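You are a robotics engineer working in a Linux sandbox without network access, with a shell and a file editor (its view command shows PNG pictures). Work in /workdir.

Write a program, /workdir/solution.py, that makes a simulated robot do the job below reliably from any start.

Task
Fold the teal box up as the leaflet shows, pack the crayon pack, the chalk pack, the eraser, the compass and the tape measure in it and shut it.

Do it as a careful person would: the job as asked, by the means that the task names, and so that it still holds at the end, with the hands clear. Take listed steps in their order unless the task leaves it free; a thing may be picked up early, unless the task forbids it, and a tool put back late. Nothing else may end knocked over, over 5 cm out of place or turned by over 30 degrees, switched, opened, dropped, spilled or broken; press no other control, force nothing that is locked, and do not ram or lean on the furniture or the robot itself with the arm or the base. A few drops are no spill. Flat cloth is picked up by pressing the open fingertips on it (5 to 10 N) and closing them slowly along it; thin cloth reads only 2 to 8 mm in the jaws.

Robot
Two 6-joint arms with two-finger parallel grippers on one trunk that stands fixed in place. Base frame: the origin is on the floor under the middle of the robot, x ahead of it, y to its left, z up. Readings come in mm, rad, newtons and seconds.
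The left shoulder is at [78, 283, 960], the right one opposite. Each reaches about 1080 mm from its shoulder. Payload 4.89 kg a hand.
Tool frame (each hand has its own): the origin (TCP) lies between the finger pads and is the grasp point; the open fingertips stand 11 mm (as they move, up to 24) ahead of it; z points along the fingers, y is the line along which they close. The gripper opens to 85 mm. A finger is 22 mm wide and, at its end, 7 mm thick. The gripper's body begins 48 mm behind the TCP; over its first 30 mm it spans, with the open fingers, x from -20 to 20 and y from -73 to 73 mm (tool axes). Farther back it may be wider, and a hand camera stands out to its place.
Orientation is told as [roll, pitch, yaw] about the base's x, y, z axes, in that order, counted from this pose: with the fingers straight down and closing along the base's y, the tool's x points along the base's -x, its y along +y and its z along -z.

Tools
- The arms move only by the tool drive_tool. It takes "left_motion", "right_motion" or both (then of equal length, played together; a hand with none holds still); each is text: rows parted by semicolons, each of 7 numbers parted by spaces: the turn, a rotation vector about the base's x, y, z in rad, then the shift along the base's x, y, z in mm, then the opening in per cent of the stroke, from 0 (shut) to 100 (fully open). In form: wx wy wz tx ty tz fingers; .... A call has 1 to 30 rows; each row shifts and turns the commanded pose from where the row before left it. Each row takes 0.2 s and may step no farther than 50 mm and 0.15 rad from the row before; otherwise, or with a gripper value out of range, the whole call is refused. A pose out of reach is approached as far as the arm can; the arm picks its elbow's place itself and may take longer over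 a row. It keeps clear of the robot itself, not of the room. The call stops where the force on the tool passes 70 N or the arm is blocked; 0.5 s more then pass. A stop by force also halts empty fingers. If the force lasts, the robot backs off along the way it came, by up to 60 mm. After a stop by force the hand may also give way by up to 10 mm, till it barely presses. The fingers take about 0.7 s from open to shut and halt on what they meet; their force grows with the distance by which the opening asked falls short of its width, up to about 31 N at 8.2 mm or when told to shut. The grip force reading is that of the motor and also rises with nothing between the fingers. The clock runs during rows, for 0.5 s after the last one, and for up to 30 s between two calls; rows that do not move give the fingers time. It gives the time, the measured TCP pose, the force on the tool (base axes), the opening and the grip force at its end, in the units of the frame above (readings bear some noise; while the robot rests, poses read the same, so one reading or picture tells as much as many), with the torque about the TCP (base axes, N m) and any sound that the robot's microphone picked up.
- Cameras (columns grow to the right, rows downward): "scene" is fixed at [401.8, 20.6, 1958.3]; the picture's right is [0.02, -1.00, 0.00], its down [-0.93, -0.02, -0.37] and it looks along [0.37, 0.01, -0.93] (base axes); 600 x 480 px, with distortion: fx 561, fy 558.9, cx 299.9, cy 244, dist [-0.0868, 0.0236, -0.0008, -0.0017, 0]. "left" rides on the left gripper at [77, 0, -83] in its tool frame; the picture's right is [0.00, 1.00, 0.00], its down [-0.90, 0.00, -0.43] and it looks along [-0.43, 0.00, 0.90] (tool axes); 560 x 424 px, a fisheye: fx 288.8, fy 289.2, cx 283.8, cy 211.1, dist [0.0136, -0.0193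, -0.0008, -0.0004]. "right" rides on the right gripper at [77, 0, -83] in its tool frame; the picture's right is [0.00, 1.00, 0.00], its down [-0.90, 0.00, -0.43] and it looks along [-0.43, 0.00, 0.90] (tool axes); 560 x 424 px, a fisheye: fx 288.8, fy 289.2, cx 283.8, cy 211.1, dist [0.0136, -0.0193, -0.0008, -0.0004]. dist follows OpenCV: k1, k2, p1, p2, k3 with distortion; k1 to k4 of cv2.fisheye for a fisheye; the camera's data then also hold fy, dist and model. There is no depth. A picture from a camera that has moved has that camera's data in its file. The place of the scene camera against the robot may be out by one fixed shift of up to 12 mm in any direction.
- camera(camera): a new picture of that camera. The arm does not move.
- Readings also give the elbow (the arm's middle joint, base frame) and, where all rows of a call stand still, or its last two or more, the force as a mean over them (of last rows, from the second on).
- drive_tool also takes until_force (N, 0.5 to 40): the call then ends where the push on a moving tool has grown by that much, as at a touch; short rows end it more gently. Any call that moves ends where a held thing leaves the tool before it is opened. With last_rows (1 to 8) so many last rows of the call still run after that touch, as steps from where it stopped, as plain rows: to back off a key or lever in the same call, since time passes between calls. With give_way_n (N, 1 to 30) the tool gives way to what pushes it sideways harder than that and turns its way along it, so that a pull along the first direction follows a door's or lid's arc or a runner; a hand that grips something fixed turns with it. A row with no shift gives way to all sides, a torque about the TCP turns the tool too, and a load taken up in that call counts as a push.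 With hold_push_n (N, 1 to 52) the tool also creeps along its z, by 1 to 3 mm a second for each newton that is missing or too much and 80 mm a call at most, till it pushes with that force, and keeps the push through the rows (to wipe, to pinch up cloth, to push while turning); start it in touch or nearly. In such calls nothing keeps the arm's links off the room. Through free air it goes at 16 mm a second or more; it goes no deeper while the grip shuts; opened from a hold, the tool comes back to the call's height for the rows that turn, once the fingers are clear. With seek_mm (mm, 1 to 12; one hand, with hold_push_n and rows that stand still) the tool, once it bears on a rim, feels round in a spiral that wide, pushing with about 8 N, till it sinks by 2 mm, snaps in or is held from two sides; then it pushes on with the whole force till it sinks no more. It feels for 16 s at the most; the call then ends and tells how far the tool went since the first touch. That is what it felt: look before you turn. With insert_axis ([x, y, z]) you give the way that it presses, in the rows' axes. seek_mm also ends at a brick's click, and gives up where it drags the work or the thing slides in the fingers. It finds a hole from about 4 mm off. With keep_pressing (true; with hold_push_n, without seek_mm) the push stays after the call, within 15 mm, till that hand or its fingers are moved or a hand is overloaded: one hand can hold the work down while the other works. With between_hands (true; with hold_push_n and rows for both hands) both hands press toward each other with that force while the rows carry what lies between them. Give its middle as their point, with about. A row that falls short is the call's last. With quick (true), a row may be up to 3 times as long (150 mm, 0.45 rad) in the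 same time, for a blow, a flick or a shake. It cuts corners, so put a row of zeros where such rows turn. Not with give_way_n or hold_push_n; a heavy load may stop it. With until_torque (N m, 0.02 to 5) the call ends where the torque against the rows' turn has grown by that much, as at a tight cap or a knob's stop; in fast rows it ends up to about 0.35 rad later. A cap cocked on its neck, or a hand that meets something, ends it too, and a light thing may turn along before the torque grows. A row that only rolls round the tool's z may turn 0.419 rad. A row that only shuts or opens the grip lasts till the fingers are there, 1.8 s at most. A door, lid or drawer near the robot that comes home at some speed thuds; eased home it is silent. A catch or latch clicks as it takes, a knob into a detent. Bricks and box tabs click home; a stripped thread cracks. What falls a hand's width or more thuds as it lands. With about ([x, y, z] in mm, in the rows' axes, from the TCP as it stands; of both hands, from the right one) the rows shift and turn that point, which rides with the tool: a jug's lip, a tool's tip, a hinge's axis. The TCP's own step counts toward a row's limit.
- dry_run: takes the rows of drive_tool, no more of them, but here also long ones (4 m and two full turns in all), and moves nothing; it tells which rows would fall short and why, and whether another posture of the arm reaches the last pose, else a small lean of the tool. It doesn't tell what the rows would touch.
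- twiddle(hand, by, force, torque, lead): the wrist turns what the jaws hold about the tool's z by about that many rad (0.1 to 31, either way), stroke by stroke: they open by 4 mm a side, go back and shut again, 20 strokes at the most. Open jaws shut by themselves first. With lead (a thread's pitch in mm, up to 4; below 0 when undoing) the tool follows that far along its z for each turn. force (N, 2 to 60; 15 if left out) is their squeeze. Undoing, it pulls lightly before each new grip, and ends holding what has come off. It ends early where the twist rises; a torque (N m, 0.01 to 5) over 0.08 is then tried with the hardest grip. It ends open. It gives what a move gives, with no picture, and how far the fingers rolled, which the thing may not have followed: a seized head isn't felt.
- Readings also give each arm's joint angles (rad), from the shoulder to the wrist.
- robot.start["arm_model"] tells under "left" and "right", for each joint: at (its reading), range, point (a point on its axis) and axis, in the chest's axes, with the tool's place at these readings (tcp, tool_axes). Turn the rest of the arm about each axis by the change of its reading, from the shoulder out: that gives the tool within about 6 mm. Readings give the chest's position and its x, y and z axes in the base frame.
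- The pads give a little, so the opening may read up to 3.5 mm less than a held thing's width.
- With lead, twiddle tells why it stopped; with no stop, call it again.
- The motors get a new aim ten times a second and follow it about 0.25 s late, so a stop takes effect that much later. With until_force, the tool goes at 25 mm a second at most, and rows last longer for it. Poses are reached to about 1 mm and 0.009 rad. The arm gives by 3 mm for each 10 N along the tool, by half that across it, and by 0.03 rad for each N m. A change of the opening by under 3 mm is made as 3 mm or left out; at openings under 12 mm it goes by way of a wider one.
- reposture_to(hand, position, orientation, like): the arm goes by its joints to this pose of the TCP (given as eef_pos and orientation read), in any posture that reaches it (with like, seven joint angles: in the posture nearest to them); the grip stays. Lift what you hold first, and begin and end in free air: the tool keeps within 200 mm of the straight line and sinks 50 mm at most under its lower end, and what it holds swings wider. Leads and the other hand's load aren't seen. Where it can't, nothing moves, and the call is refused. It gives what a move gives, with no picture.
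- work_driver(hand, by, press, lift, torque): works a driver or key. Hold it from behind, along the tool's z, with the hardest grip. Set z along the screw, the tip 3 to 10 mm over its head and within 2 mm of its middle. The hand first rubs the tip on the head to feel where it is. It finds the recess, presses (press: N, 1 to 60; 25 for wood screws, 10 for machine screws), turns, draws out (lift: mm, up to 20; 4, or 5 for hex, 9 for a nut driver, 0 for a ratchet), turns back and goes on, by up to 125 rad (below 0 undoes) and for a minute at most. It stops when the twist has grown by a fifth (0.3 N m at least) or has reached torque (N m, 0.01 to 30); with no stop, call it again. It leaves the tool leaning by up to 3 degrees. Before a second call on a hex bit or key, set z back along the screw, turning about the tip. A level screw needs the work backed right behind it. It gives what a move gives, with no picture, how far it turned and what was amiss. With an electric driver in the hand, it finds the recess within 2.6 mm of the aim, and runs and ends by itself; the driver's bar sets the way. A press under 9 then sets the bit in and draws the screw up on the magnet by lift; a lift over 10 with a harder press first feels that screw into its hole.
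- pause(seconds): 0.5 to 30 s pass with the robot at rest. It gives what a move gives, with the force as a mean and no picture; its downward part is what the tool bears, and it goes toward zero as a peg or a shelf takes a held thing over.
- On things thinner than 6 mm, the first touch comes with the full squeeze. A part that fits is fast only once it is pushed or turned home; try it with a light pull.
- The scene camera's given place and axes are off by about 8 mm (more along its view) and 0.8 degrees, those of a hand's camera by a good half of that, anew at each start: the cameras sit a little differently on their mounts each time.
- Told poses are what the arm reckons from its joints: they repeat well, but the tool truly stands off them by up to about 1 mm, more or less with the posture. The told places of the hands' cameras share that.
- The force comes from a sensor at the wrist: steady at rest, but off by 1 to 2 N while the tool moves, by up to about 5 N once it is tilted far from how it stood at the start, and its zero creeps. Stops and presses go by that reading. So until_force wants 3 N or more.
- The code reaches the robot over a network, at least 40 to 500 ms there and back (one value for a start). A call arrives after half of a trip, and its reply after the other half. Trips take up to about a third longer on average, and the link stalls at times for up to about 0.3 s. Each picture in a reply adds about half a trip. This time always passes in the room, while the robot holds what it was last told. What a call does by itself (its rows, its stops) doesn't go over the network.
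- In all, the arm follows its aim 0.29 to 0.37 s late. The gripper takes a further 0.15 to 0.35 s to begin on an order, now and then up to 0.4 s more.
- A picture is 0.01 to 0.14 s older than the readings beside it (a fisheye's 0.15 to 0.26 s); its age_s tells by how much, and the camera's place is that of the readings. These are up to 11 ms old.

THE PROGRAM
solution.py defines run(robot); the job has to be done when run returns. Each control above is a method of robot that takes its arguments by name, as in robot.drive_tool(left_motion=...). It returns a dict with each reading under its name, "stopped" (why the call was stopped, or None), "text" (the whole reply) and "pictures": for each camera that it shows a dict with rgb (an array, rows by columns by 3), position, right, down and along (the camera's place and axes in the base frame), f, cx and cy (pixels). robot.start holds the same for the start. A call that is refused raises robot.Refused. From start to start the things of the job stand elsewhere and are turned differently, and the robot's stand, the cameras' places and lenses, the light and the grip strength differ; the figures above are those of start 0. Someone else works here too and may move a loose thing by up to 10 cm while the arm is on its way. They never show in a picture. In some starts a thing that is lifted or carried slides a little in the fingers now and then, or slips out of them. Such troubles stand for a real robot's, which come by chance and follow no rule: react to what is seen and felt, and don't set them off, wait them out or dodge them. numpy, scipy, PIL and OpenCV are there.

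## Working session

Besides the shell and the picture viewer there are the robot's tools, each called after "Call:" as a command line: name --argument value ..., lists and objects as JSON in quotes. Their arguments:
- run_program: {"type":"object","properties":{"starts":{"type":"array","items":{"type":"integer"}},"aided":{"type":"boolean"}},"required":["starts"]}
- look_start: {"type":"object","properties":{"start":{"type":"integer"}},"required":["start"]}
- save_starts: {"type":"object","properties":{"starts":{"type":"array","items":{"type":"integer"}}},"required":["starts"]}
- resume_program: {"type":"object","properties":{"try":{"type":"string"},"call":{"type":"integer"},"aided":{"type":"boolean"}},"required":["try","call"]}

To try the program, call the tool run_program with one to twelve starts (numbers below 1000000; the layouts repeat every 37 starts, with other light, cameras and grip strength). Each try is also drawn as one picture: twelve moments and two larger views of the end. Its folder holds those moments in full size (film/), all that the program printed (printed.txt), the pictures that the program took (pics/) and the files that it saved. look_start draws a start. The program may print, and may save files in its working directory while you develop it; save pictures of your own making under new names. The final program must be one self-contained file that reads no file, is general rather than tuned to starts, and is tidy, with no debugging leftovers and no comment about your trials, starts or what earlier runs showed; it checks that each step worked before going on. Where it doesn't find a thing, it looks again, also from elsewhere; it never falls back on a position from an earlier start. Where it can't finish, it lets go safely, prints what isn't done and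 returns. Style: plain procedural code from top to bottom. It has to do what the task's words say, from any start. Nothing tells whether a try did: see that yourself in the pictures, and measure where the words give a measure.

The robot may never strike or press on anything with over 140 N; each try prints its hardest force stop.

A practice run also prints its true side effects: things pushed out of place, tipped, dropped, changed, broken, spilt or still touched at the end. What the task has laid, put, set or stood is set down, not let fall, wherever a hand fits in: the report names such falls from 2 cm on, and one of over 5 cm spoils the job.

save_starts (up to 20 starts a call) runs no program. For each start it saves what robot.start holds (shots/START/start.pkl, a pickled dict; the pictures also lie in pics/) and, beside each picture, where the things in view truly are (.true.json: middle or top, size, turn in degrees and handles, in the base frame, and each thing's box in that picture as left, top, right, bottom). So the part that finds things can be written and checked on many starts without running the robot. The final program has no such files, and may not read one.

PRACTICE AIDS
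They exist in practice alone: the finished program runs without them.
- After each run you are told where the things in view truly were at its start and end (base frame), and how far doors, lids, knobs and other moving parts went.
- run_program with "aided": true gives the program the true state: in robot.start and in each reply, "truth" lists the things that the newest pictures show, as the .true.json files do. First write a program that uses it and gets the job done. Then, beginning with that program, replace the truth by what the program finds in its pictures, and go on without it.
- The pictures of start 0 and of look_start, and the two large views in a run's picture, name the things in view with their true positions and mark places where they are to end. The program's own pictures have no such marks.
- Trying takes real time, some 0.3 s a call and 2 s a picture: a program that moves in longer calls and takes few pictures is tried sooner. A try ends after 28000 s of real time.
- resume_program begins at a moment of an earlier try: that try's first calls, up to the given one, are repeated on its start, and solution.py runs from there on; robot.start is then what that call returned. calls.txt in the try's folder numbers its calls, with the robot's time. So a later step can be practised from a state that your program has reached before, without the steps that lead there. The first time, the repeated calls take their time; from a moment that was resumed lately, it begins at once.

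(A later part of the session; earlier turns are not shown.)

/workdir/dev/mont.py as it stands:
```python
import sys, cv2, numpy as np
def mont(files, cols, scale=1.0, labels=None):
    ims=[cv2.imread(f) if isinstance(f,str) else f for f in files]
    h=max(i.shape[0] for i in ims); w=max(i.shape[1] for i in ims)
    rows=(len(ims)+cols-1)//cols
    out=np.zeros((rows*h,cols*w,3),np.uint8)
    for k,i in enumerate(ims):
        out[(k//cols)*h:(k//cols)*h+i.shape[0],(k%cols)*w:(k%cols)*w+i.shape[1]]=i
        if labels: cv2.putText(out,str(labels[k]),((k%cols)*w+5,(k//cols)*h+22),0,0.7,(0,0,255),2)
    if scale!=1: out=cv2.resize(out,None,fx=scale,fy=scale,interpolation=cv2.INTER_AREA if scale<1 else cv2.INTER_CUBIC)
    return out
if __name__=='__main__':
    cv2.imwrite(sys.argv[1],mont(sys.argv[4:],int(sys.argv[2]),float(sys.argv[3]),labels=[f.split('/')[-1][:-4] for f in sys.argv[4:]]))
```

```bash
cd /workdir; cat src/f_fold.py
```

```text
# ---------------------------------------------------------------- folding

def footprint(q):
    length, width, _ = THINGS[q["name"]][0]
    if length == width:
        points = np.array(disc(length / 2))
    else:
        points = np.array([(a * length / 8, b * width / 4) for a in range(-4, 5) for b in range(-2, 3)])
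    return points @ frame(q)[0][:2, :2].T + (q["x"], q["y"])


def footprints():
    return [point for q in S.things.values() if q for point in footprint(q)]


def clearance(q, half, points):
    """How far the points keep from an outline round the box, given by its far half."""
    rot, origin = frame(q)
    ring = (np.vstack([half, np.array(half[::-1]) * (-1, 1)]) @ rot[:2, :2].T + origin[:2]).astype(np.float32)
    return min((-cv2.pointPolygonTest(ring, (float(x), float(y)), True) for x, y in points), default=99)


def between(a, b, t):
    return {**a, **{key: a[key] + (b[key] - a[key]) * t for key in ("x", "y", "yaw")}}


def choose_place():
    """Where to fold: square to the robot, in reach of both arms, with room for the fingers all round."""
    blank = [(96, -181), (103, -134), (150, -134), (150, 127), (138, 250), (97, 266), (81, 306)]
    room = [(16, -210), (16, -181), *blank[:3], (180, -45), (180, 45), (150, 127), (170, 190), (170, 235),
            *blank[4:], (16, 306), (16, 338)]
    points = footprints()

    def worth(q):
        way = min(clearance(between(S.box, q, t), blank, points) for t in (0.3, 0.6))
        return min(clearance(q, room, points), way + 8, 22) - abs(q["y"] * q["mirror"] + 30) / 25 + q["x"] / 8

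    return max((dict(S.box, x=min(S.box["x"], 770 - 0.3 * max(0, y - 50)) - back, y=y * S.box["mirror"], yaw=0.0)
                for y in range(-130, 121, 5) for back in (0, 10, 20)), key=worth)


def drag(goal):
    """Take the flat box by its two ends, between a fingertip of each hand, and slide it to the goal."""
    count = 3 + int(np.hypot(goal["x"] - S.box["x"], goal["y"] - S.box["y"]) / 12 + abs(goal["yaw"] - S.box["yaw"]) / 3)
    way = [between(S.box, goal, t) for t in np.linspace(0, 1, count)]
    ends = {S.front: [(-25, -178), (0, -178), (25, -178), (56, -181), (86, -178), (122, -133.7)],
            S.back: [(-25, 306.5), (0, 306.5), (25, 306.5), (50, 306.5), (70, 306.5), (117, 256)]}

    def worth(hand, u, v):
        spots = [(frame(q)[0] @ (u, v + 9 * np.sign(v), 0) + frame(q)[1])[:2] for q in way]
        room = min((np.linalg.norm(point - spot) for point in footprints() for spot in spots), default=99)
        return min(room, 30) - max(0, 20 - spare(hand, np.append(spots[0], TABLE + 22), DOWN)) - abs(u) / 20

    def stop(hand, q, gap, z):
        u, v = grips[hand]
        return touch(np.array([u, v + gap * np.sign(v), z]), lean(hand, 0, -12), -V * np.sign(v), -Z, q=q)

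    grips = {hand: max(ends[hand], key=lambda end: worth(hand, *end)) for hand in HANDS}
    move({hand: [raised(S.aim[hand]), stop(hand, S.box, 5, 90), *[stop(hand, S.box, 5, z) for z in (8, -2, -2, -2)],
                 stop(hand, S.box, 0, -2), *[stop(hand, q, -3.5, -2) for q in (way[0], *way, goal, goal)]]
          for hand in HANDS})
    S.box = between(S.box, goal, 1)
    move({hand: [stop(hand, S.box, 3, z) for z in (-1, 1, 15, 105)] for hand in HANDS})


def square_up():
    """Bring the box to its working place."""
    for _ in range(5):
        off = np.hypot(S.box["x"] - S.work["x"], S.box["y"] - S.work["y"])
        if off < 6 and abs(S.box["yaw"]) < 2:
            return
        drag(S.work)
        look(S.front, -60)
    if off > 20 or abs(S.box["yaw"]) > 8:
        raise Trouble("the box could not be slid into reach")


def other(hand):
    return HANDS[hand == "left"]


def pin(hand, u, v, push, own, seen_from):
    """Hold the box down with one hand, and look with the other where that has left it."""
    for _ in range(3):
        before = S.box
        hold(hand, np.array([u, v, 3]), push, own)
        look(other(hand), seen_from)
        if np.hypot(S.box["x"] - before["x"], S.box["y"] - before["y"]) < 15:
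            return
        let_go(hand)
        look(other(hand), seen_from)
        square_up()
    raise Trouble("the box does not stay in place")


def pry(hand, crease, out, length, axes, push=23):
    """Start the crease of a flat panel: press on its edge and take the edge up by friction."""
    def at(r, z):
        return touch(crease + out * r + Z * z, axes, -out, -Z)

    enter(hand, at(length + 6, 5))
    zero = force(hand)
    go(hand, *[at(length + 6, -2)] * 3)
    low = -2 - np.clip((4 - (force(hand) - zero)[2]) / 3, -2, 3)
    go(hand, *[at(length + 6, low)] * 2, at(length, low), at(length - 4, low), at(length - 8, low))
    for _ in range(4):
        missing = push - (force(hand) - zero) @ out
        if missing < 3:
            break
        go(hand, shifted(S.aim[hand], -out * min(5, missing / 2)))
    r, start = length - push / 2.9, S.aim[hand]
    go(hand, *[shifted(start, r * (Z * sin(a) - out * (1 - cos(a)))) for a in np.linspace(6, 54, 9)])
    go(hand, shifted(S.aim[hand], (out * cos(54) + Z * sin(54)) * 16), at(length + 8, 30))


def bend(hand, crease, out, length, axes, start, over, dwell):
    """Get under a panel that stands at the start angle, and bend it well over so that it keeps its fold."""
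    def at(a, ahead=0):
        r = length if a <= 60 else length - 8
        reach = r * cos(a) + 1.5 * sin(a) + (-ahead if a <= 60 else 8 * max(0, cos(a)))
        z = max(0.3, 1.5 + r * sin(a) - 1.5 * cos(a) - (9 if a <= 60 else 0))
        return touch(crease + out * reach + Z * z, axes, -out, -Z)

    first = min(60, max(8, start - 15))
    enter(hand, at(first, -8), *[at(a, 3) for a in (*np.arange(first, 60, 6), *np.linspace(60, over, 9))])
    wait(dwell)
    go(hand, *[at(a) for a in np.linspace(over, 45, 6)], at(45, -8), raised(at(45, -8)))


def fold(hand, name, along, length, axes, wanted, over, dwell, seen_from):
    """Fold a flat panel up till it rests at the wanted angle or more."""
    _, _, crease, out = PANELS[name]
    crease, ears = crease * (1, 1, 0) + along, [n for n in PANELS if PANELS[n][1] == name and "ear" in n.split()]
    for _ in range(5):
        if S.box[name] < 12:
            pry(hand, crease, out, length, axes)
            S.box[name] = 22.0
            look(hand, seen_from)
            S.box[name] = 22.0
        elif S.box[name] > wanted - 20:
            over, dwell = min(over + 4, 170), dwell * 1.5
        bend(hand, crease, out, length, axes, S.box[name], over, dwell)
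        S.box[name] = wanted + 4.0
        look(hand, seen_from, {name: range(0, 112, 4), **{n: range(-36, 1, 4) for n in ears}})
        if S.box[name] >= wanted:
            return
    raise Trouble(f"the {name} does not keep its fold")


def fold_sides():
    worker = S.front if S.box["y"] * S.box["mirror"] < 10 else S.back
    v, seen_from = (-15, -60) if worker == S.front else (15, 120)
    pin(other(worker), -10, -v, 45, 30, seen_from)
    for end, su in SIDES:
        fold(worker, end + " side", V * v, 48.5, lean(worker, 25), 83, 158 + 2 * su, 10, seen_from)
    return other(worker)


def bend_ear(hand, su, sv, over, dwell):
    """Swing an ear in with the very fingertip, low down and rising, so that its side stays upright."""
    crease = np.array([su * 101.3, -75 if sv < 0 else 71.5, 0])

    def at(a):
        ear, inward = sv * V * cos(a) - su * U * sin(a), -sv * V * sin(a) - su * U * cos(a)
        axes = lean(hand, 8 + 7 * max(0, sin(a)), 5 * su * cos(a))
        return touch(crease + ear * 42 - inward * 1.5 + Z * np.interp(a, [-20, 70], [20, 27]), axes, inward)

    first = S.box[("far" if su > 0 else "near") + (" front ear" if sv < 0 else " back ear")]
    enter(hand, at(first - 24), *[at(a) for a in np.linspace(first - 10, over, 17)])
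    wait(dwell)
    go(hand, *[at(a) for a in np.linspace(over, 60, 5)], raised(at(60)))


def fold_ears(hand):
    """Turn in the two ears on this hand's end of the box."""
    which, sv, over, seen_from = (" front ear", -1, 157, -60) if hand == S.front else (" back ear", 1, 153, 120)
    for attempt in range(4):
        todo = [(end + which, su) for end, su in SIDES if S.box[end + which] < 76]
        if not todo:
            return
        for name, su in todo:
            bend_ear(hand, su, sv, over + 2 * attempt, 3 + 2 * attempt)
            S.box[name] = 86.0
        look(hand, seen_from, {name: range(-32, 115, 4) for name, _ in todo})
    raise Trouble(f"the{which}s do not keep their fold")


def fold_sides_and_ears():
    holder = fold_sides()
    fold_ears(other(holder))
    let_go(holder)
    aside(holder)
    holder = other(holder)
    if holder == S.front:
        pin(holder, 0, -15, 25, 30, 120)
    else:
        pin(holder, 0, 45, 30, 35, -60)
    fold_ears(other(holder))
    if holder == S.front:
        let_go(holder)
        aside(holder)
        pin(S.back, 0, 45, 30, 35, -60)


def true_sides():
    """Nudge the sides upright, so that the inner wall fits between them."""
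    axes = lean(S.front, 25)
    for _ in range(3):
        todo = [(end, su) for end, su in SIDES if abs(S.box[end + " side"] - 89.5) > 2.5]
        if not todo:
            return
        for end, su in todo:
            way = U * su * (-1 if S.box[end + " side"] < 89.5 else 1)
            wall = np.array([su * 101.8, -5, 36]) - way * 1.2
            stops = [touch(wall - way * gap, axes, way, -Z) for gap in (16, 7, 0, 0, 0, 12)]
            enter(S.front, *stops, raised(stops[-1]))
            S.box[end + " side"] = 89.5
        look(S.front, -60)


def crease_front():
    """Fold the inner wall over while the front wall lies flat, so that its crease is the softer one. Lift by it."""
    def grip(a, width):
        way = S.box["inner wall"] + 0.6 * a
        point = np.array([0, -78.2 - 54.8 * cos(a) - 24 * cos(way), 1.5 + 54.8 * sin(a) + 24 * sin(way)])
        return tip(point, lean(S.front, 90 - way), width)

    fold(S.front, "inner wall", 0, 45, lean(S.front, yaw=90), 64, 150, 2, -90)
    for _ in range(3):
        enter(S.front, shifted(grip(0, 40), Z * 35), grip(0, 40), *[grip(0, 0)] * 3)
        go(S.front, *[grip(a, 0) for a in (10, 20, 30, 40, 50, 58, 58, 58, 45, 32)])
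        go(S.front, grip(32, 40))
        go(S.front, shifted(S.aim[S.front], Z * 50))
        S.box["front wall"] = 25.0
        look(S.front, -90, {"front wall": range(0, 50, 4)})
        if S.box["front wall"] > 8:
            return
    raise Trouble("the front wall could not be lifted")


def jaws(v, z, width, own):
    """The front hand's waypoint near the front wall's far end, with the tip of its outer pad at v and z."""
    return tip((75, v, z), lean(S.front, own), width, -1)


def roll_over():
    """Raise the front wall with the outer finger; curl the inner wall over the ears and down with the other."""
    rise = [jaws(-78.2 - 43 * cos(a) - 1.5 * sin(a), 1.5 + 43 * sin(a), 70, 38 + a / 10) for a in (17, 30, 45, 60, 75, 94, 94)]
    enter(S.front, jaws(-142, 14, 70, 40), *rise, height=130)
    for width, own, z in ((62, 47, 44), (54, 47, 44), (47, 47, 44), (41, 44, 39), (37, 38, 35), (33, 30, 31),
                          (28, 22, 29), (23, 14, 28), (18, 7, 22), (14, 0, 14)):
        go(S.front, (*S.aim[S.front][:2], width))
        go(S.front, jaws(-80 + own / 15, z, width, own))


def bear_down(hand, push):
    """Lower a hand that rests on something, step by step, till it presses with that force."""
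    for _ in range(7):
        missing = push - force(hand)[2]
        if missing > 2:
            go(hand, shifted(S.aim[hand], -Z * min(9, missing / 1.6)))


def press_home():
    """Press on the rolled wall's top with one hand, and pinch it square with the other till the tabs click."""
    def pinch(width, rows=3):
        go(S.front, *[(*jaws(-79.7, 14, 9, 0)[:2], width)] * rows)

    pinch(0)
    let_go(S.back, 110)
    over = touch((-50, -69.5, 56), lean(S.back, 19, -14), -Z, V)
    go(S.back, shifted(over, Z * 30), over)
    S.clicks = 0
    for push in (26, 34, 20, 40):
        bear_down(S.back, push)
        for width in (13, 0, 13, 0, 13):
            if not S.clicks:
                pinch(width)
        if S.clicks:
            break
        go(S.back, over)
        pinch(0, 8)
    pinch(60)
    bear_down(S.back, 45)
    let_go(S.back)
    go(S.front, raised(S.aim[S.front], 130))
    aside(S.back)


def fold_front():
    fast = {"front wall": 89.5, "wall top": 92.0, "inner wall": 87.5, "far front ear": 89.5, "near front ear": 89.5}
    sprung = {"front wall": 52.0, "wall top": 38.0, "inner wall": 83.0}
    true_sides()
    crease_front()
    for _ in range(3):
        roll_over()
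        press_home()
        S.box.update(fast if S.clicks else sprung)
        pic = look(S.front, -60)
        if merit(pic, {**S.box, **fast}) > merit(pic, {**S.box, **sprung}):
            S.box.update(fast)
            return
        S.box.update(sprung)
        pin(S.back, 0, 45, 30, 35, -60)
        true_sides()
    raise Trouble("the tabs are not in their slots")


def fold_wings_and_flap():
    pin(S.front, 0, 160, 40, 35, 270)
    for end, su in SIDES:
        fold(S.back, end + " wing", V * 212, 40.5, lean(S.back, 25), 92.5, 166.5 + 1.5 * su, 8, 270)
    fold(S.back, "flap", 0, 40.5, lean(S.back, yaw=-90), 33, 90, 0, 270)


def on_lid(wall, lid, along, off=0):
    """The point that far along the lid and off its outer face, with the back wall and lid at these angles."""
    a = wall + lid
    return np.array([0, 75 + 48 * cos(wall) + along * cos(a) + off * sin(a),
                     1.5 + 48 * sin(wall) + along * sin(a) - off * cos(a)])


def push_lid(wall, lid, along=125):
    a = wall + lid
    return touch(on_lid(wall, lid, along, 1.5), lean(S.back, 35), Z * cos(a) - V * sin(a))


def fold_back_wall():
    """Lift the lid by its flap till the back wall's crease has taken."""
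    def grip(a, width):
        own = 35 - 0.85 * a
        return tip(on_lid(a, 0, 143) + 18 * (V * sin(own) + Z * cos(own)), lean(S.back, own), width)

    let_go(S.front)
    pin(S.front, 0, 15, 35, 20, 230)
    for _ in range(3):
        start = grip(0, 30)
        enter(S.back, (start[0] - start[1][:, 2] * 60, *start[1:]), start, start, *[grip(0, 0)] * 4)
        go(S.back, *[grip(a, 0) for a in (10, 20, 35, 50, 70)])
        wait(2)
        go(S.back, *[grip(a, 0) for a in (60, 50, 42)])
        go(S.back, *[shifted(S.aim[S.back], Z * 0, width) for width in (8, 17, 25, 34, 42, 51, 51)])
        go(S.back, shifted(S.aim[S.back], Z * 60))
        S.box["back wall"] = 28.0
        look(S.back, 120, {"back wall": range(0, 50, 3), "lid": range(-12, 13, 3), "flap": range(24, 70, 5)}, 230)
        if S.box["back wall"] + S.box["lid"] > 15:
            let_go(S.front)
            return
    raise Trouble("the back wall could not be lifted")
```

```bash
cd /workdir; cat src/g_pack.py src/h_shut.py
```

```text
# ---------------------------------------------------------------- packing

# Where each thing goes, lengthwise along u: u, v, how the jaws are turned on it, how far off its middle they grip.
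BERTHS = {"tape measure": (43, -29, 90, 0), "compass": (44, 34, 90, 0), "crayon pack": (-39, 41, 0, 16),
          "chalk pack": (-37, -11, 0, 0), "eraser": (-30, -47, 90, 0)}


def berth(name, turned=0, z=3.0):
    rot, origin = frame(S.box)
    x, y, _ = origin + rot @ (BERTHS[name][0] * S.flip, BERTHS[name][1], 0)
    return place(name, x, y, S.box["yaw"] + turned, z)


def obstacles(but):
    tops = [(*point, TABLE + q["z"] + THINGS[name][0][2])
            for name, q in S.things.items() if q and name != but for point in footprint(q)]
    return np.vstack([rim_points(S.box), *tops])


def room(stop, points):
    """How far the gripper, with its camera, keeps from the points at a waypoint."""
    x, y, z = ((points - stop[0]) @ stop[1]).T
    up = 22 - z
    half = np.interp(up, [32, 38, 95, 105], [11, 20, 20, 45])
    wide = stop[2] / 2 + np.interp(up, [0, 25, 38, 45, 72], [7, 11, 21, 28, 42])
    return np.max([abs(y) - wide, -x - half, x - half - 65 * (up > 85), -up], axis=0).min()


def headroom(a, b):
    """The height at which a hand, and what it holds, pass over everything between two places."""
    points = obstacles(None)
    near = np.linalg.norm(points[:, None, :2] - np.linspace(a[:2], b[:2], 15), axis=2).min(1) < 90
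    return points[near, 2].max(initial=TABLE + 20) - TABLE + 42


def holding(q, pitch, gap):
    """The waypoint at which the jaws stand round a thing, with that gap to spare."""
    _, _, across, off = BERTHS[q["name"]]
    width = THINGS[q["name"]][0][0 if across else 1]
    return tip((off * S.flip, 0, 4 + 11 * abs(sin(pitch))), turn(Z * across) @ turn(V * pitch) @ DOWN, width + gap, q=q)


def ease(hand, stop, points):
    """How well a waypoint suits: room for the gripper, reach, and a wrist that is not turned far."""
    heading = (stop[0] - shoulder(hand))[:2]
    twist = abs(wrap(np.degrees(np.arctan2(*-stop[1][1::-1, 0]) - np.arctan2(*heading[::-1]))))
    return min(room(stop, points), 6) + min(spare(hand, *stop[:2]) - 15, 0) / 8 - twist / 90 - 99 * (twist > 135)


def choose_grasp(hand, q):
    """The thing's pose, turned as its symmetry allows, and the tool's pitch that make the best grasp."""
    length, width, _ = THINGS[q["name"]][0]
    points = obstacles(q["name"])
    grasps = [(dict(q, yaw=q["yaw"] + turned), pitch)
              for turned in range(0, 360, 15 if length == width else 180) for pitch in range(-30, 31, 5)]
    return max(grasps, key=lambda grasp: ease(hand, holding(*grasp, 14), points) - abs(grasp[1]) / 12)


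def spot(hand, guess, reach):
    """Look at a thing from above; where it is, or None."""
    stop = tip((0, 0, 170), DOWN, q=dict(guess, yaw=0))
    pic = view(hand, stop, headroom(S.aim[hand][0], stop[0]))
    return find_thing(pic, guess, reach)


def locate(name):
    """Find a thing where it was last seen, or else anywhere: the hand for it and its pose."""
    for attempt in range(3):
        guess = S.things[name]
        if guess:
            hand = HANDS[bool(guess["y"] < S.box["y"])]
            stand_off(other(hand))
            q = spot(hand, guess, 140)
            if q:
                S.things[name] = q
                return hand, q
        park()
        S.things[name] = survey(snap("scene"), name)
    raise Trouble(f"the {name} was not found")


def stand_off(hand):
    if abs(S.aim[hand][0][1] - S.box["y"]) < 230:
        aside(hand)


def held(hand, width):
    return abs(S.reply[hand + "_opening"] - width) < 5


def pick(hand, q):
    """Grip a thing and lift it. Gives the pitch of the grasp, or None if the thing is not in the jaws."""
    for _ in range(3):
        q, pitch = choose_grasp(hand, q)
        stop = eased(hand, holding(q, pitch, 14))
        above = stop[0] - stop[1][:, 2] * 70, *stop[1:]
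        seen = find_thing(view(hand, above, headroom(S.aim[hand][0], stop[0])), q, 30)
        if not seen:
            return None
        moved, S.things[q["name"]] = apart(seen, q), seen
        length, width, _ = THINGS[q["name"]][0]
        q = dict(seen, yaw=q["yaw"] + wrap(seen["yaw"] - q["yaw"], 180) * (length > width))
        if moved < 8:
            break
    stop = eased(hand, holding(q, pitch, 14))
    go(hand, *[(stop[0] - stop[1][:, 2] * 30, *stop[1:])] * 3)
    if not go(hand, stop, until_force=8):
        go(hand, *[(*stop[:2], 0)] * 3)
        if held(hand, stop[2] - 14):
            return pitch
        go(hand, stop)
    go(hand, (S.aim[hand][0] - stop[1][:, 2] * 70, *stop[1:]))
    return None


def set_down(hand, name, pitch):
    """Carry what the hand holds to its berth and set it down there, unless it is lost on the way."""
    points = obstacles(name)
    turned = max((0, 180), key=lambda turned: ease(hand, holding(berth(name, turned), pitch, 6), points))
    stop = holding(berth(name, turned), pitch, 0)
    width, height = stop[2], headroom(S.aim[hand][0], stop[0])
    above = *raised(stop, 92)[:2], 0
    S.carrying = True
    go(hand, shifted(S.aim[hand], Z * 20), raised(S.aim[hand], height), raised(above, height), above, above, step=30)
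    if held(hand, width):
        pic = snap(hand)
        S.box = fit_box(pic, S.box, {}) or S.box
        stop = holding(berth(name, turned), pitch, 0)
        go(hand, *[shifted(stop, Z * 30, 0)] * 3, step=30)
    if held(hand, width):
        go(hand, shifted(stop, -Z * 5, 0), until_force=5)
    S.carrying = False
    x, y, _ = pose(hand)[0]
    if held(hand, width):
        S.things[name] = berth(name)
        go(hand, *[(*S.aim[hand][:2], width + 6)] * 2)
    else:
        S.things[name] = place(name, x, y)
    go(hand, (S.aim[hand][0] - S.aim[hand][1][:, 2] * 60, *S.aim[hand][1:]))


def packed(name):
    return bool(S.things[name]) and apart(S.things[name], berth(name)) < 7


def pack_all():
    S.flip = -1 if S.box["y"] > 0 else 1
    for name in BERTHS:
        for _ in range(5):
            hand, q = locate(name)
            pitch = pick(hand, q)
            if pitch is not None:
                set_down(hand, name, pitch)
                S.things[name] = find_thing(look(hand, 0, None, 170), berth(name), 30) or S.things[name]
                if packed(name):
                    break
        else:
            raise Trouble(f"the {name} could not be put in the box")


# ---------------------------------------------------------------- shutting

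def straddle(lid, width=85, back=0):
    """The back hand's waypoint with one finger behind the back wall and the other on the lid."""
    rear, crease = np.array([0, 77.8 + back, 38]), on_lid(88, lid, 0, 1.5)
    along = V * cos(88 + lid) + Z * sin(88 + lid)
    ahead = (rear - crease) @ along
    front = crease + along * (ahead + np.sqrt(ahead ** 2 - np.sum((rear - crease) ** 2) + 85 ** 2))
    own = np.degrees(np.arctan2(front[2] - rear[2], rear[1] - front[1]))
    return tip(front, lean(S.back, own), width, -1)


def tuck(radius, angle):
    """The front hand's waypoint with its fingertips that far round and from the lid's crease."""
    axes = lean(S.front, 38)
    return tip(np.array([0, 77 + radius * cos(angle), 49.5 + radius * sin(angle)]) - axes[:, 1] * 6.5, axes)


def shut_lid():
    hold(S.front, np.array([0, -70, 53]), 20, 42)
    look(S.back, 120, None, 230)
    wall, lid = S.box["back wall"], S.box["lid"]
    under = push_lid(wall - 8, lid)
    enter(S.back, shifted(under, V * 95), under, height=230)
    go(S.back, *[push_lid(a, lid * (88 - a) / (88 - wall)) for a in np.linspace(wall, 88, 7)],
       *[push_lid(90, b, along) for b, along in ((15, 125), (30, 115), (42, 105), (50, 100))])
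    go(S.back, *[straddle(48, width, 5) for width in (0, 17, 34, 51, 68, 85, 85)], straddle(52, back=1))
    go(S.front, shifted(S.aim[S.front], (0, -10, 12)), shifted(S.aim[S.front], (0, -70, 52)))
    settle(S.front)
    go(S.front, tip((0, -130, 170), lean(S.front, 38)), tuck(178, 138))
    way = [(55, 172, 148), (56, 162, 153), (57, 150, 156), (58, 142, 158), (59, 135, 159), (67, 135, 167),
           (75, 135, 175), (81, 135, 175.5)]
    move({S.front: [tuck(r, a) for _, r, a in way for _ in range(3)],
          S.back: [straddle(b) for b, _, _ in way for _ in range(3)]})
    axes = lean(S.front, 30)
    go(S.front, shifted(S.aim[S.front], (0, -15, 5)), tip((0, -90, 120), lean(S.front, 38)),
       tip((0, -50, 110), axes), tip((0, -50, 85), axes))
    go(S.front, tip((0, -52, 51), axes), until_force=18)
    go(S.back, shifted(S.aim[S.back], (0, 8, 10)), shifted(S.aim[S.back], (0, 68, 90)))
    go(S.front, shifted(S.aim[S.front], Z * 12), shifted(S.aim[S.front], (0, -60, 110)))
    aside(S.back)
    S.box.update({"back wall": 88.0, "lid": 92.0, "flap": 86.0, "far wing": 91.0, "near wing": 91.0})
    look(S.front, -60, {"lid": range(30, 100, 4)})
    if S.box["back wall"] + S.box["lid"] < 176:
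        raise Trouble("the lid is not shut")
```

```bash
cd /workdir; cat dev/P.py dev/extra.py dev/sub.py; cat /tmp/b.py; cat dev/l dev/h; ls runs | tail -30; nproc
```

```text
import glob,pickle,json,time
exec(''.join(open(f).read() for f in sorted(glob.glob('/workdir/src/[a-y]_*.py'))))
np.set_printoptions(precision=2,suppress=True,linewidth=200)
S.mounts={}; S.things={}
def upg(q): return q and {**place("",0,0),**q}
import sys; sys.path.insert(0,'/workdir/dev')
from mont import mont
TN={'far side':'right side','near side':'left side','far front ear':'right front ear','near front ear':'left front ear','far back ear':'right back ear','near back ear':'left back ear','far wing':'right lid wing','near wing':'left lid wing','flap':'lid flap'}
def flat(x,y,yaw): return dict({n:0. for n in PANELS},name='box',x=x,y=y,z=0.,yaw=yaw,mirror=1,pitch=0.,roll=0.,lie=0)
def draw(pic,q,k=2,reach=3):
    im=cv2.resize(np.clip(255*(pic['rgb'][...,::-1]/255.)**.7,0,255).astype(np.uint8),None,fx=k,fy=k,interpolation=cv2.INTER_CUBIC)
    for qq in (q if isinstance(q,list) else [q]):
        i,px,out=outline(pic,qq); e=edges(pic,qq,px,out,reach)
        for p,o,d in zip(px,out,e):
            c=tuple(int(round(x)) for x in (p+.5)*k-.5); cv2.circle(im,c,1 if k<2 else 2,(0,0,255) if not abs(d)<2 else (0,255,255) if abs(d)>.7 else (0,255,0),-1)
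    return im
def load(f):
    p=json.load(open(f[:-4]+'.json')); p['rgb']=cv2.imread(f)[...,::-1].copy(); return prepare(p,f[:-4].split('_')[-1])

def case(run,n):
    """picture, prior, doubts, result and truth of a logged fit"""
    d=sorted(glob.glob('/workdir/runs/'+run+'*'))[-1]
    q,doubts,r,mounts,now,*pos=pickle.load(open(f'{d}/fit_{n:03d}.pkl','rb')); S.mounts=mounts
    pics=[f for f in sorted(glob.glob(d+'/pics/*t.json')) if not f.split('/')[-1].startswith('000')]
    if pos: f=[f for f in pics if json.load(open(f))['position']==list(pos[0][0]) and json.load(open(f))['age_s']==pos[0][1]][0]
    else: f=pics[8+sorted(glob.glob(d+'/fit_*.pkl')).index(f'{d}/fit_{n:03d}.pkl')]
    return load(f[:-5]+'.png'),upg(q),doubts,upg(r),now
def true_q(q,now):
    q=dict(q)
    for n in PANELS:
        m=n.replace('far','X').replace('near','far').replace('X','near') if q['mirror']<0 else n
        t=now.get('teal box '+TN.get(m,m))
        if t and 'now' in t: q[n]=t['now']
    return q

def dcase(run,n):
    d=sorted(glob.glob('/workdir/runs/'+run))[-1]
    box,name,things,mounts,now,pos=pickle.load(open(f'{d}/fit_{n:03d}d.pkl','rb')); S.mounts=mounts; S.box=upg(box); S.things={k:upg(v) for k,v in things.items()}
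    f=[f for f in sorted(glob.glob(d+'/pics/*t.json'))[::-1] if (lambda j:j['position']==list(pos[0]) and j['age_s']==pos[1])(json.load(open(f)))][0]
    return load(f[:-5]+'.png'),name,now
def drops():
    import re
    for f in sorted(glob.glob('/workdir/runs/061*/log.txt')):
        for l in open(f):
            m=re.match(r'DROP (.*) \[(\d+), (\d+), (\d+)\]',l)
            if m: yield f.split('/')[-2],m[1],[int(x) for x in m.groups()[1:]]
def bright(pic): return np.clip(255*(pic['rgb'][...,::-1]/255.)**.75,0,255).astype(np.uint8)
def drop_test():
    S.flip = -1 if S.box["y"] > 0 else 1
    rng=np.random.default_rng(int(abs(S.start0)*1000))
    for name in BERTHS:
        try:
            hand,q=locate(name); pitch=pick(hand,q)
            if pitch is None: continue
            if name in ('tape measure','compass') and rng.random()<.3:
                set_down(hand,name,pitch); continue
            points=obstacles(name)
            turned = max((0, 180), key=lambda turned: ease(hand, holding(berth(name, turned), pitch, 6), points))
            stop=holding(berth(name,turned),pitch,0); width=stop[2]; height=headroom(S.aim[hand][0],stop[0])
            a=raised(S.aim[hand],height); b=raised((*stop[:2],0),height)
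            rot,o=frame(S.box); va,vb=((a[0]-o)@rot)[1],((b[0]-o)@rot)[1]
            vd=rng.uniform(vb+10,300) if va>vb else rng.uniform(-115,vb-5)
            t=(vd-va)/(vb-va); mid=a[0]+t*(b[0]-a[0]); w=Rotation.from_matrix(b[1]@a[1].T).as_rotvec()
            at=lambda t,wd:(a[0]+t*(b[0]-a[0]),turn(np.degrees(w)*t)@a[1],wd)
            moving=rng.random()<.6; lead=45/abs(vb-va)
            if moving: go(hand,a,at(max(0,t-lead),0),at(min(1,t+lead),width+12),step=30)
            else: go(hand,a,at(t,0),step=30); go(hand,*[at(t,width+8)]*3)
            go(hand,*[(*S.aim[hand][:2],width+12)]*2); go(hand,raised(S.aim[hand],215))
            u,v,_=(mid-o)@rot; v=np.clip(v,-80,150); n=[]
            for du,dv,z,ax in ((-15,0,215,lean(hand,10,-5)),(-10,50,190,lean(hand,0,-5,-80)),(-10,-50,190,lean(hand,0,-5,80))):
                pic=view(hand,tip((du,v+dv,z),ax,85)); n.append(DB.piccall)
                if len(n)==1:
                    S.box=fit_box(pic,S.box,{'back wall':range(0,40,3)} if va>vb else {}) or S.box
                pickle.dump((S.box,name,dict(S.things),S.mounts,DB.now,(pic['position'],pic['age_s'])),open(f'fit_{DB.piccall:03d}d.pkl','wb'))
            t=DB.now.get(name)
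            log('DROP',name,n,f'vd {vd:.0f} h {height:.0f} moving {moving}',t and ((np.array(t['centre'])-o)@rot,t['yaw'],t['tilt'],t['foot_top_z']),tangles()[-16:])
            if t: S.things[name]=place(name,*t['centre'][:2],t['yaw'],t['foot_top_z'][1]-TABLE-18)
            go(hand,tip((-15,v,215),lean(hand,10,-5)))
        except Trouble as why: log('TROUBLE',why)
    park(); snap('scene')
_begin=begin
def begin(robot):
    _begin(robot); S.start0=S.reply['left_eef_pos'][0]+S.reply['right_eef_pos'][0]
STEPS[5]=('drop test',drop_test)
def sub(f,a,b,n=1):
    f='/workdir/'+f; s=open(f).read(); assert s.count(a)==n,(f,a,s.count(a)); open(f,'w').write(s.replace(a,b))
def cut(f,a,b,new):
    f='/workdir/'+f; s=open(f).read(); i=s.index(a); j=s.index(b,i) if b else len(s); open(f,'w').write(s[:i]+new+s[j:])
exec(open('/workdir/dev/P.py').read())
for run,name,pics,t,S.box,S.things,S.mounts in pickle.load(open('/workdir/dev/drops.pkl','rb')):
    pics=[prepare(p,p['camera']) for p in pics]; c=np.array(t['centre'])
    if np.linalg.norm(project(pics[0],{},c)-(280,180))>190: continue
    t0=time.time(); q=find_thing(pics[0],place(name,c[0]+30,c[1]-40),140)
    if not q: print(run[9:],name[:6],'NONE',t['tilt']); continue
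    fs=measure(pics[1:],q)
    def sc(r):
        a=np.sum([agreement(p,r,2) for p in pics[1:]],0); return a
    def err(r): 
        R,o=frame(r); e=c-(o+R[:,2]*size(r)[2]/2); return f"l{r['lie']} e{e.round(0)} t{tilt(r):.0f} {sc(r)}"
    b=max(fs[:-2],key=lambda r:sc(r)[0]/(sc(r)[1]+4)); f=max(fs[-2:],key=lambda r:sc(r)[0]/(sc(r)[1]+4))
    print(run[9:],name[:6],f"T{t['tilt']} z{t['foot_top_z'][0]-740:.0f} s{q['score']:.2f}",err(b),'|',err(f),f'{time.time()-t0:.1f}s')
#!/bin/bash
# l RUN START [from-pattern] [width] : log without noise
f=/workdir/runs/$1_start$2/log.txt
sed -n "/${3:-STAGE}/,\$p" $f | uniq | sed -e 's/  */ /g; s/\[ /[/g; s/ \]/]/g; s/ o0.0//g; s/\([0-9]\)\.[0-9]\([] ]\)/\1\2/g; s/\([0-9]\)\.\([] ]\)/\1\2/g; s/-0\([] ]\)/0\1/g' | cut -c1-${4:-170}
#!/bin/bash
# h RUN START from-pattern skip count : hem log
sed -n "/$3/,\$p" /workdir/runs/$1_start$2/log.txt | uniq | sed -e 's/Fs=.*Nbe=[0-9]*//; s/ d(.*)//; s/  */ /g; s/\[ /[/g; s/ o0.0//g;s/\([0-9]\)\.[0-9]\?\([] ][] 0-9F-]\)/\1\2/g' | tail -n +${4:-1} | head -${5:-40} | cut -c1-${6:-170}
051_start20
052_start20
053_start20
054_start20
055_start31
056_start1
056_start17
056_start20
056_start31
057_start1
057_start17
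057_start31
058_start31
059_start31
060_start17
060_start2
060_start5
060_start9
061_start0
061_start1
061_start10
061_start11
061_start12
061_start13
061_start14
061_start3
061_start4
061_start6
061_start7
061_start8
2
```

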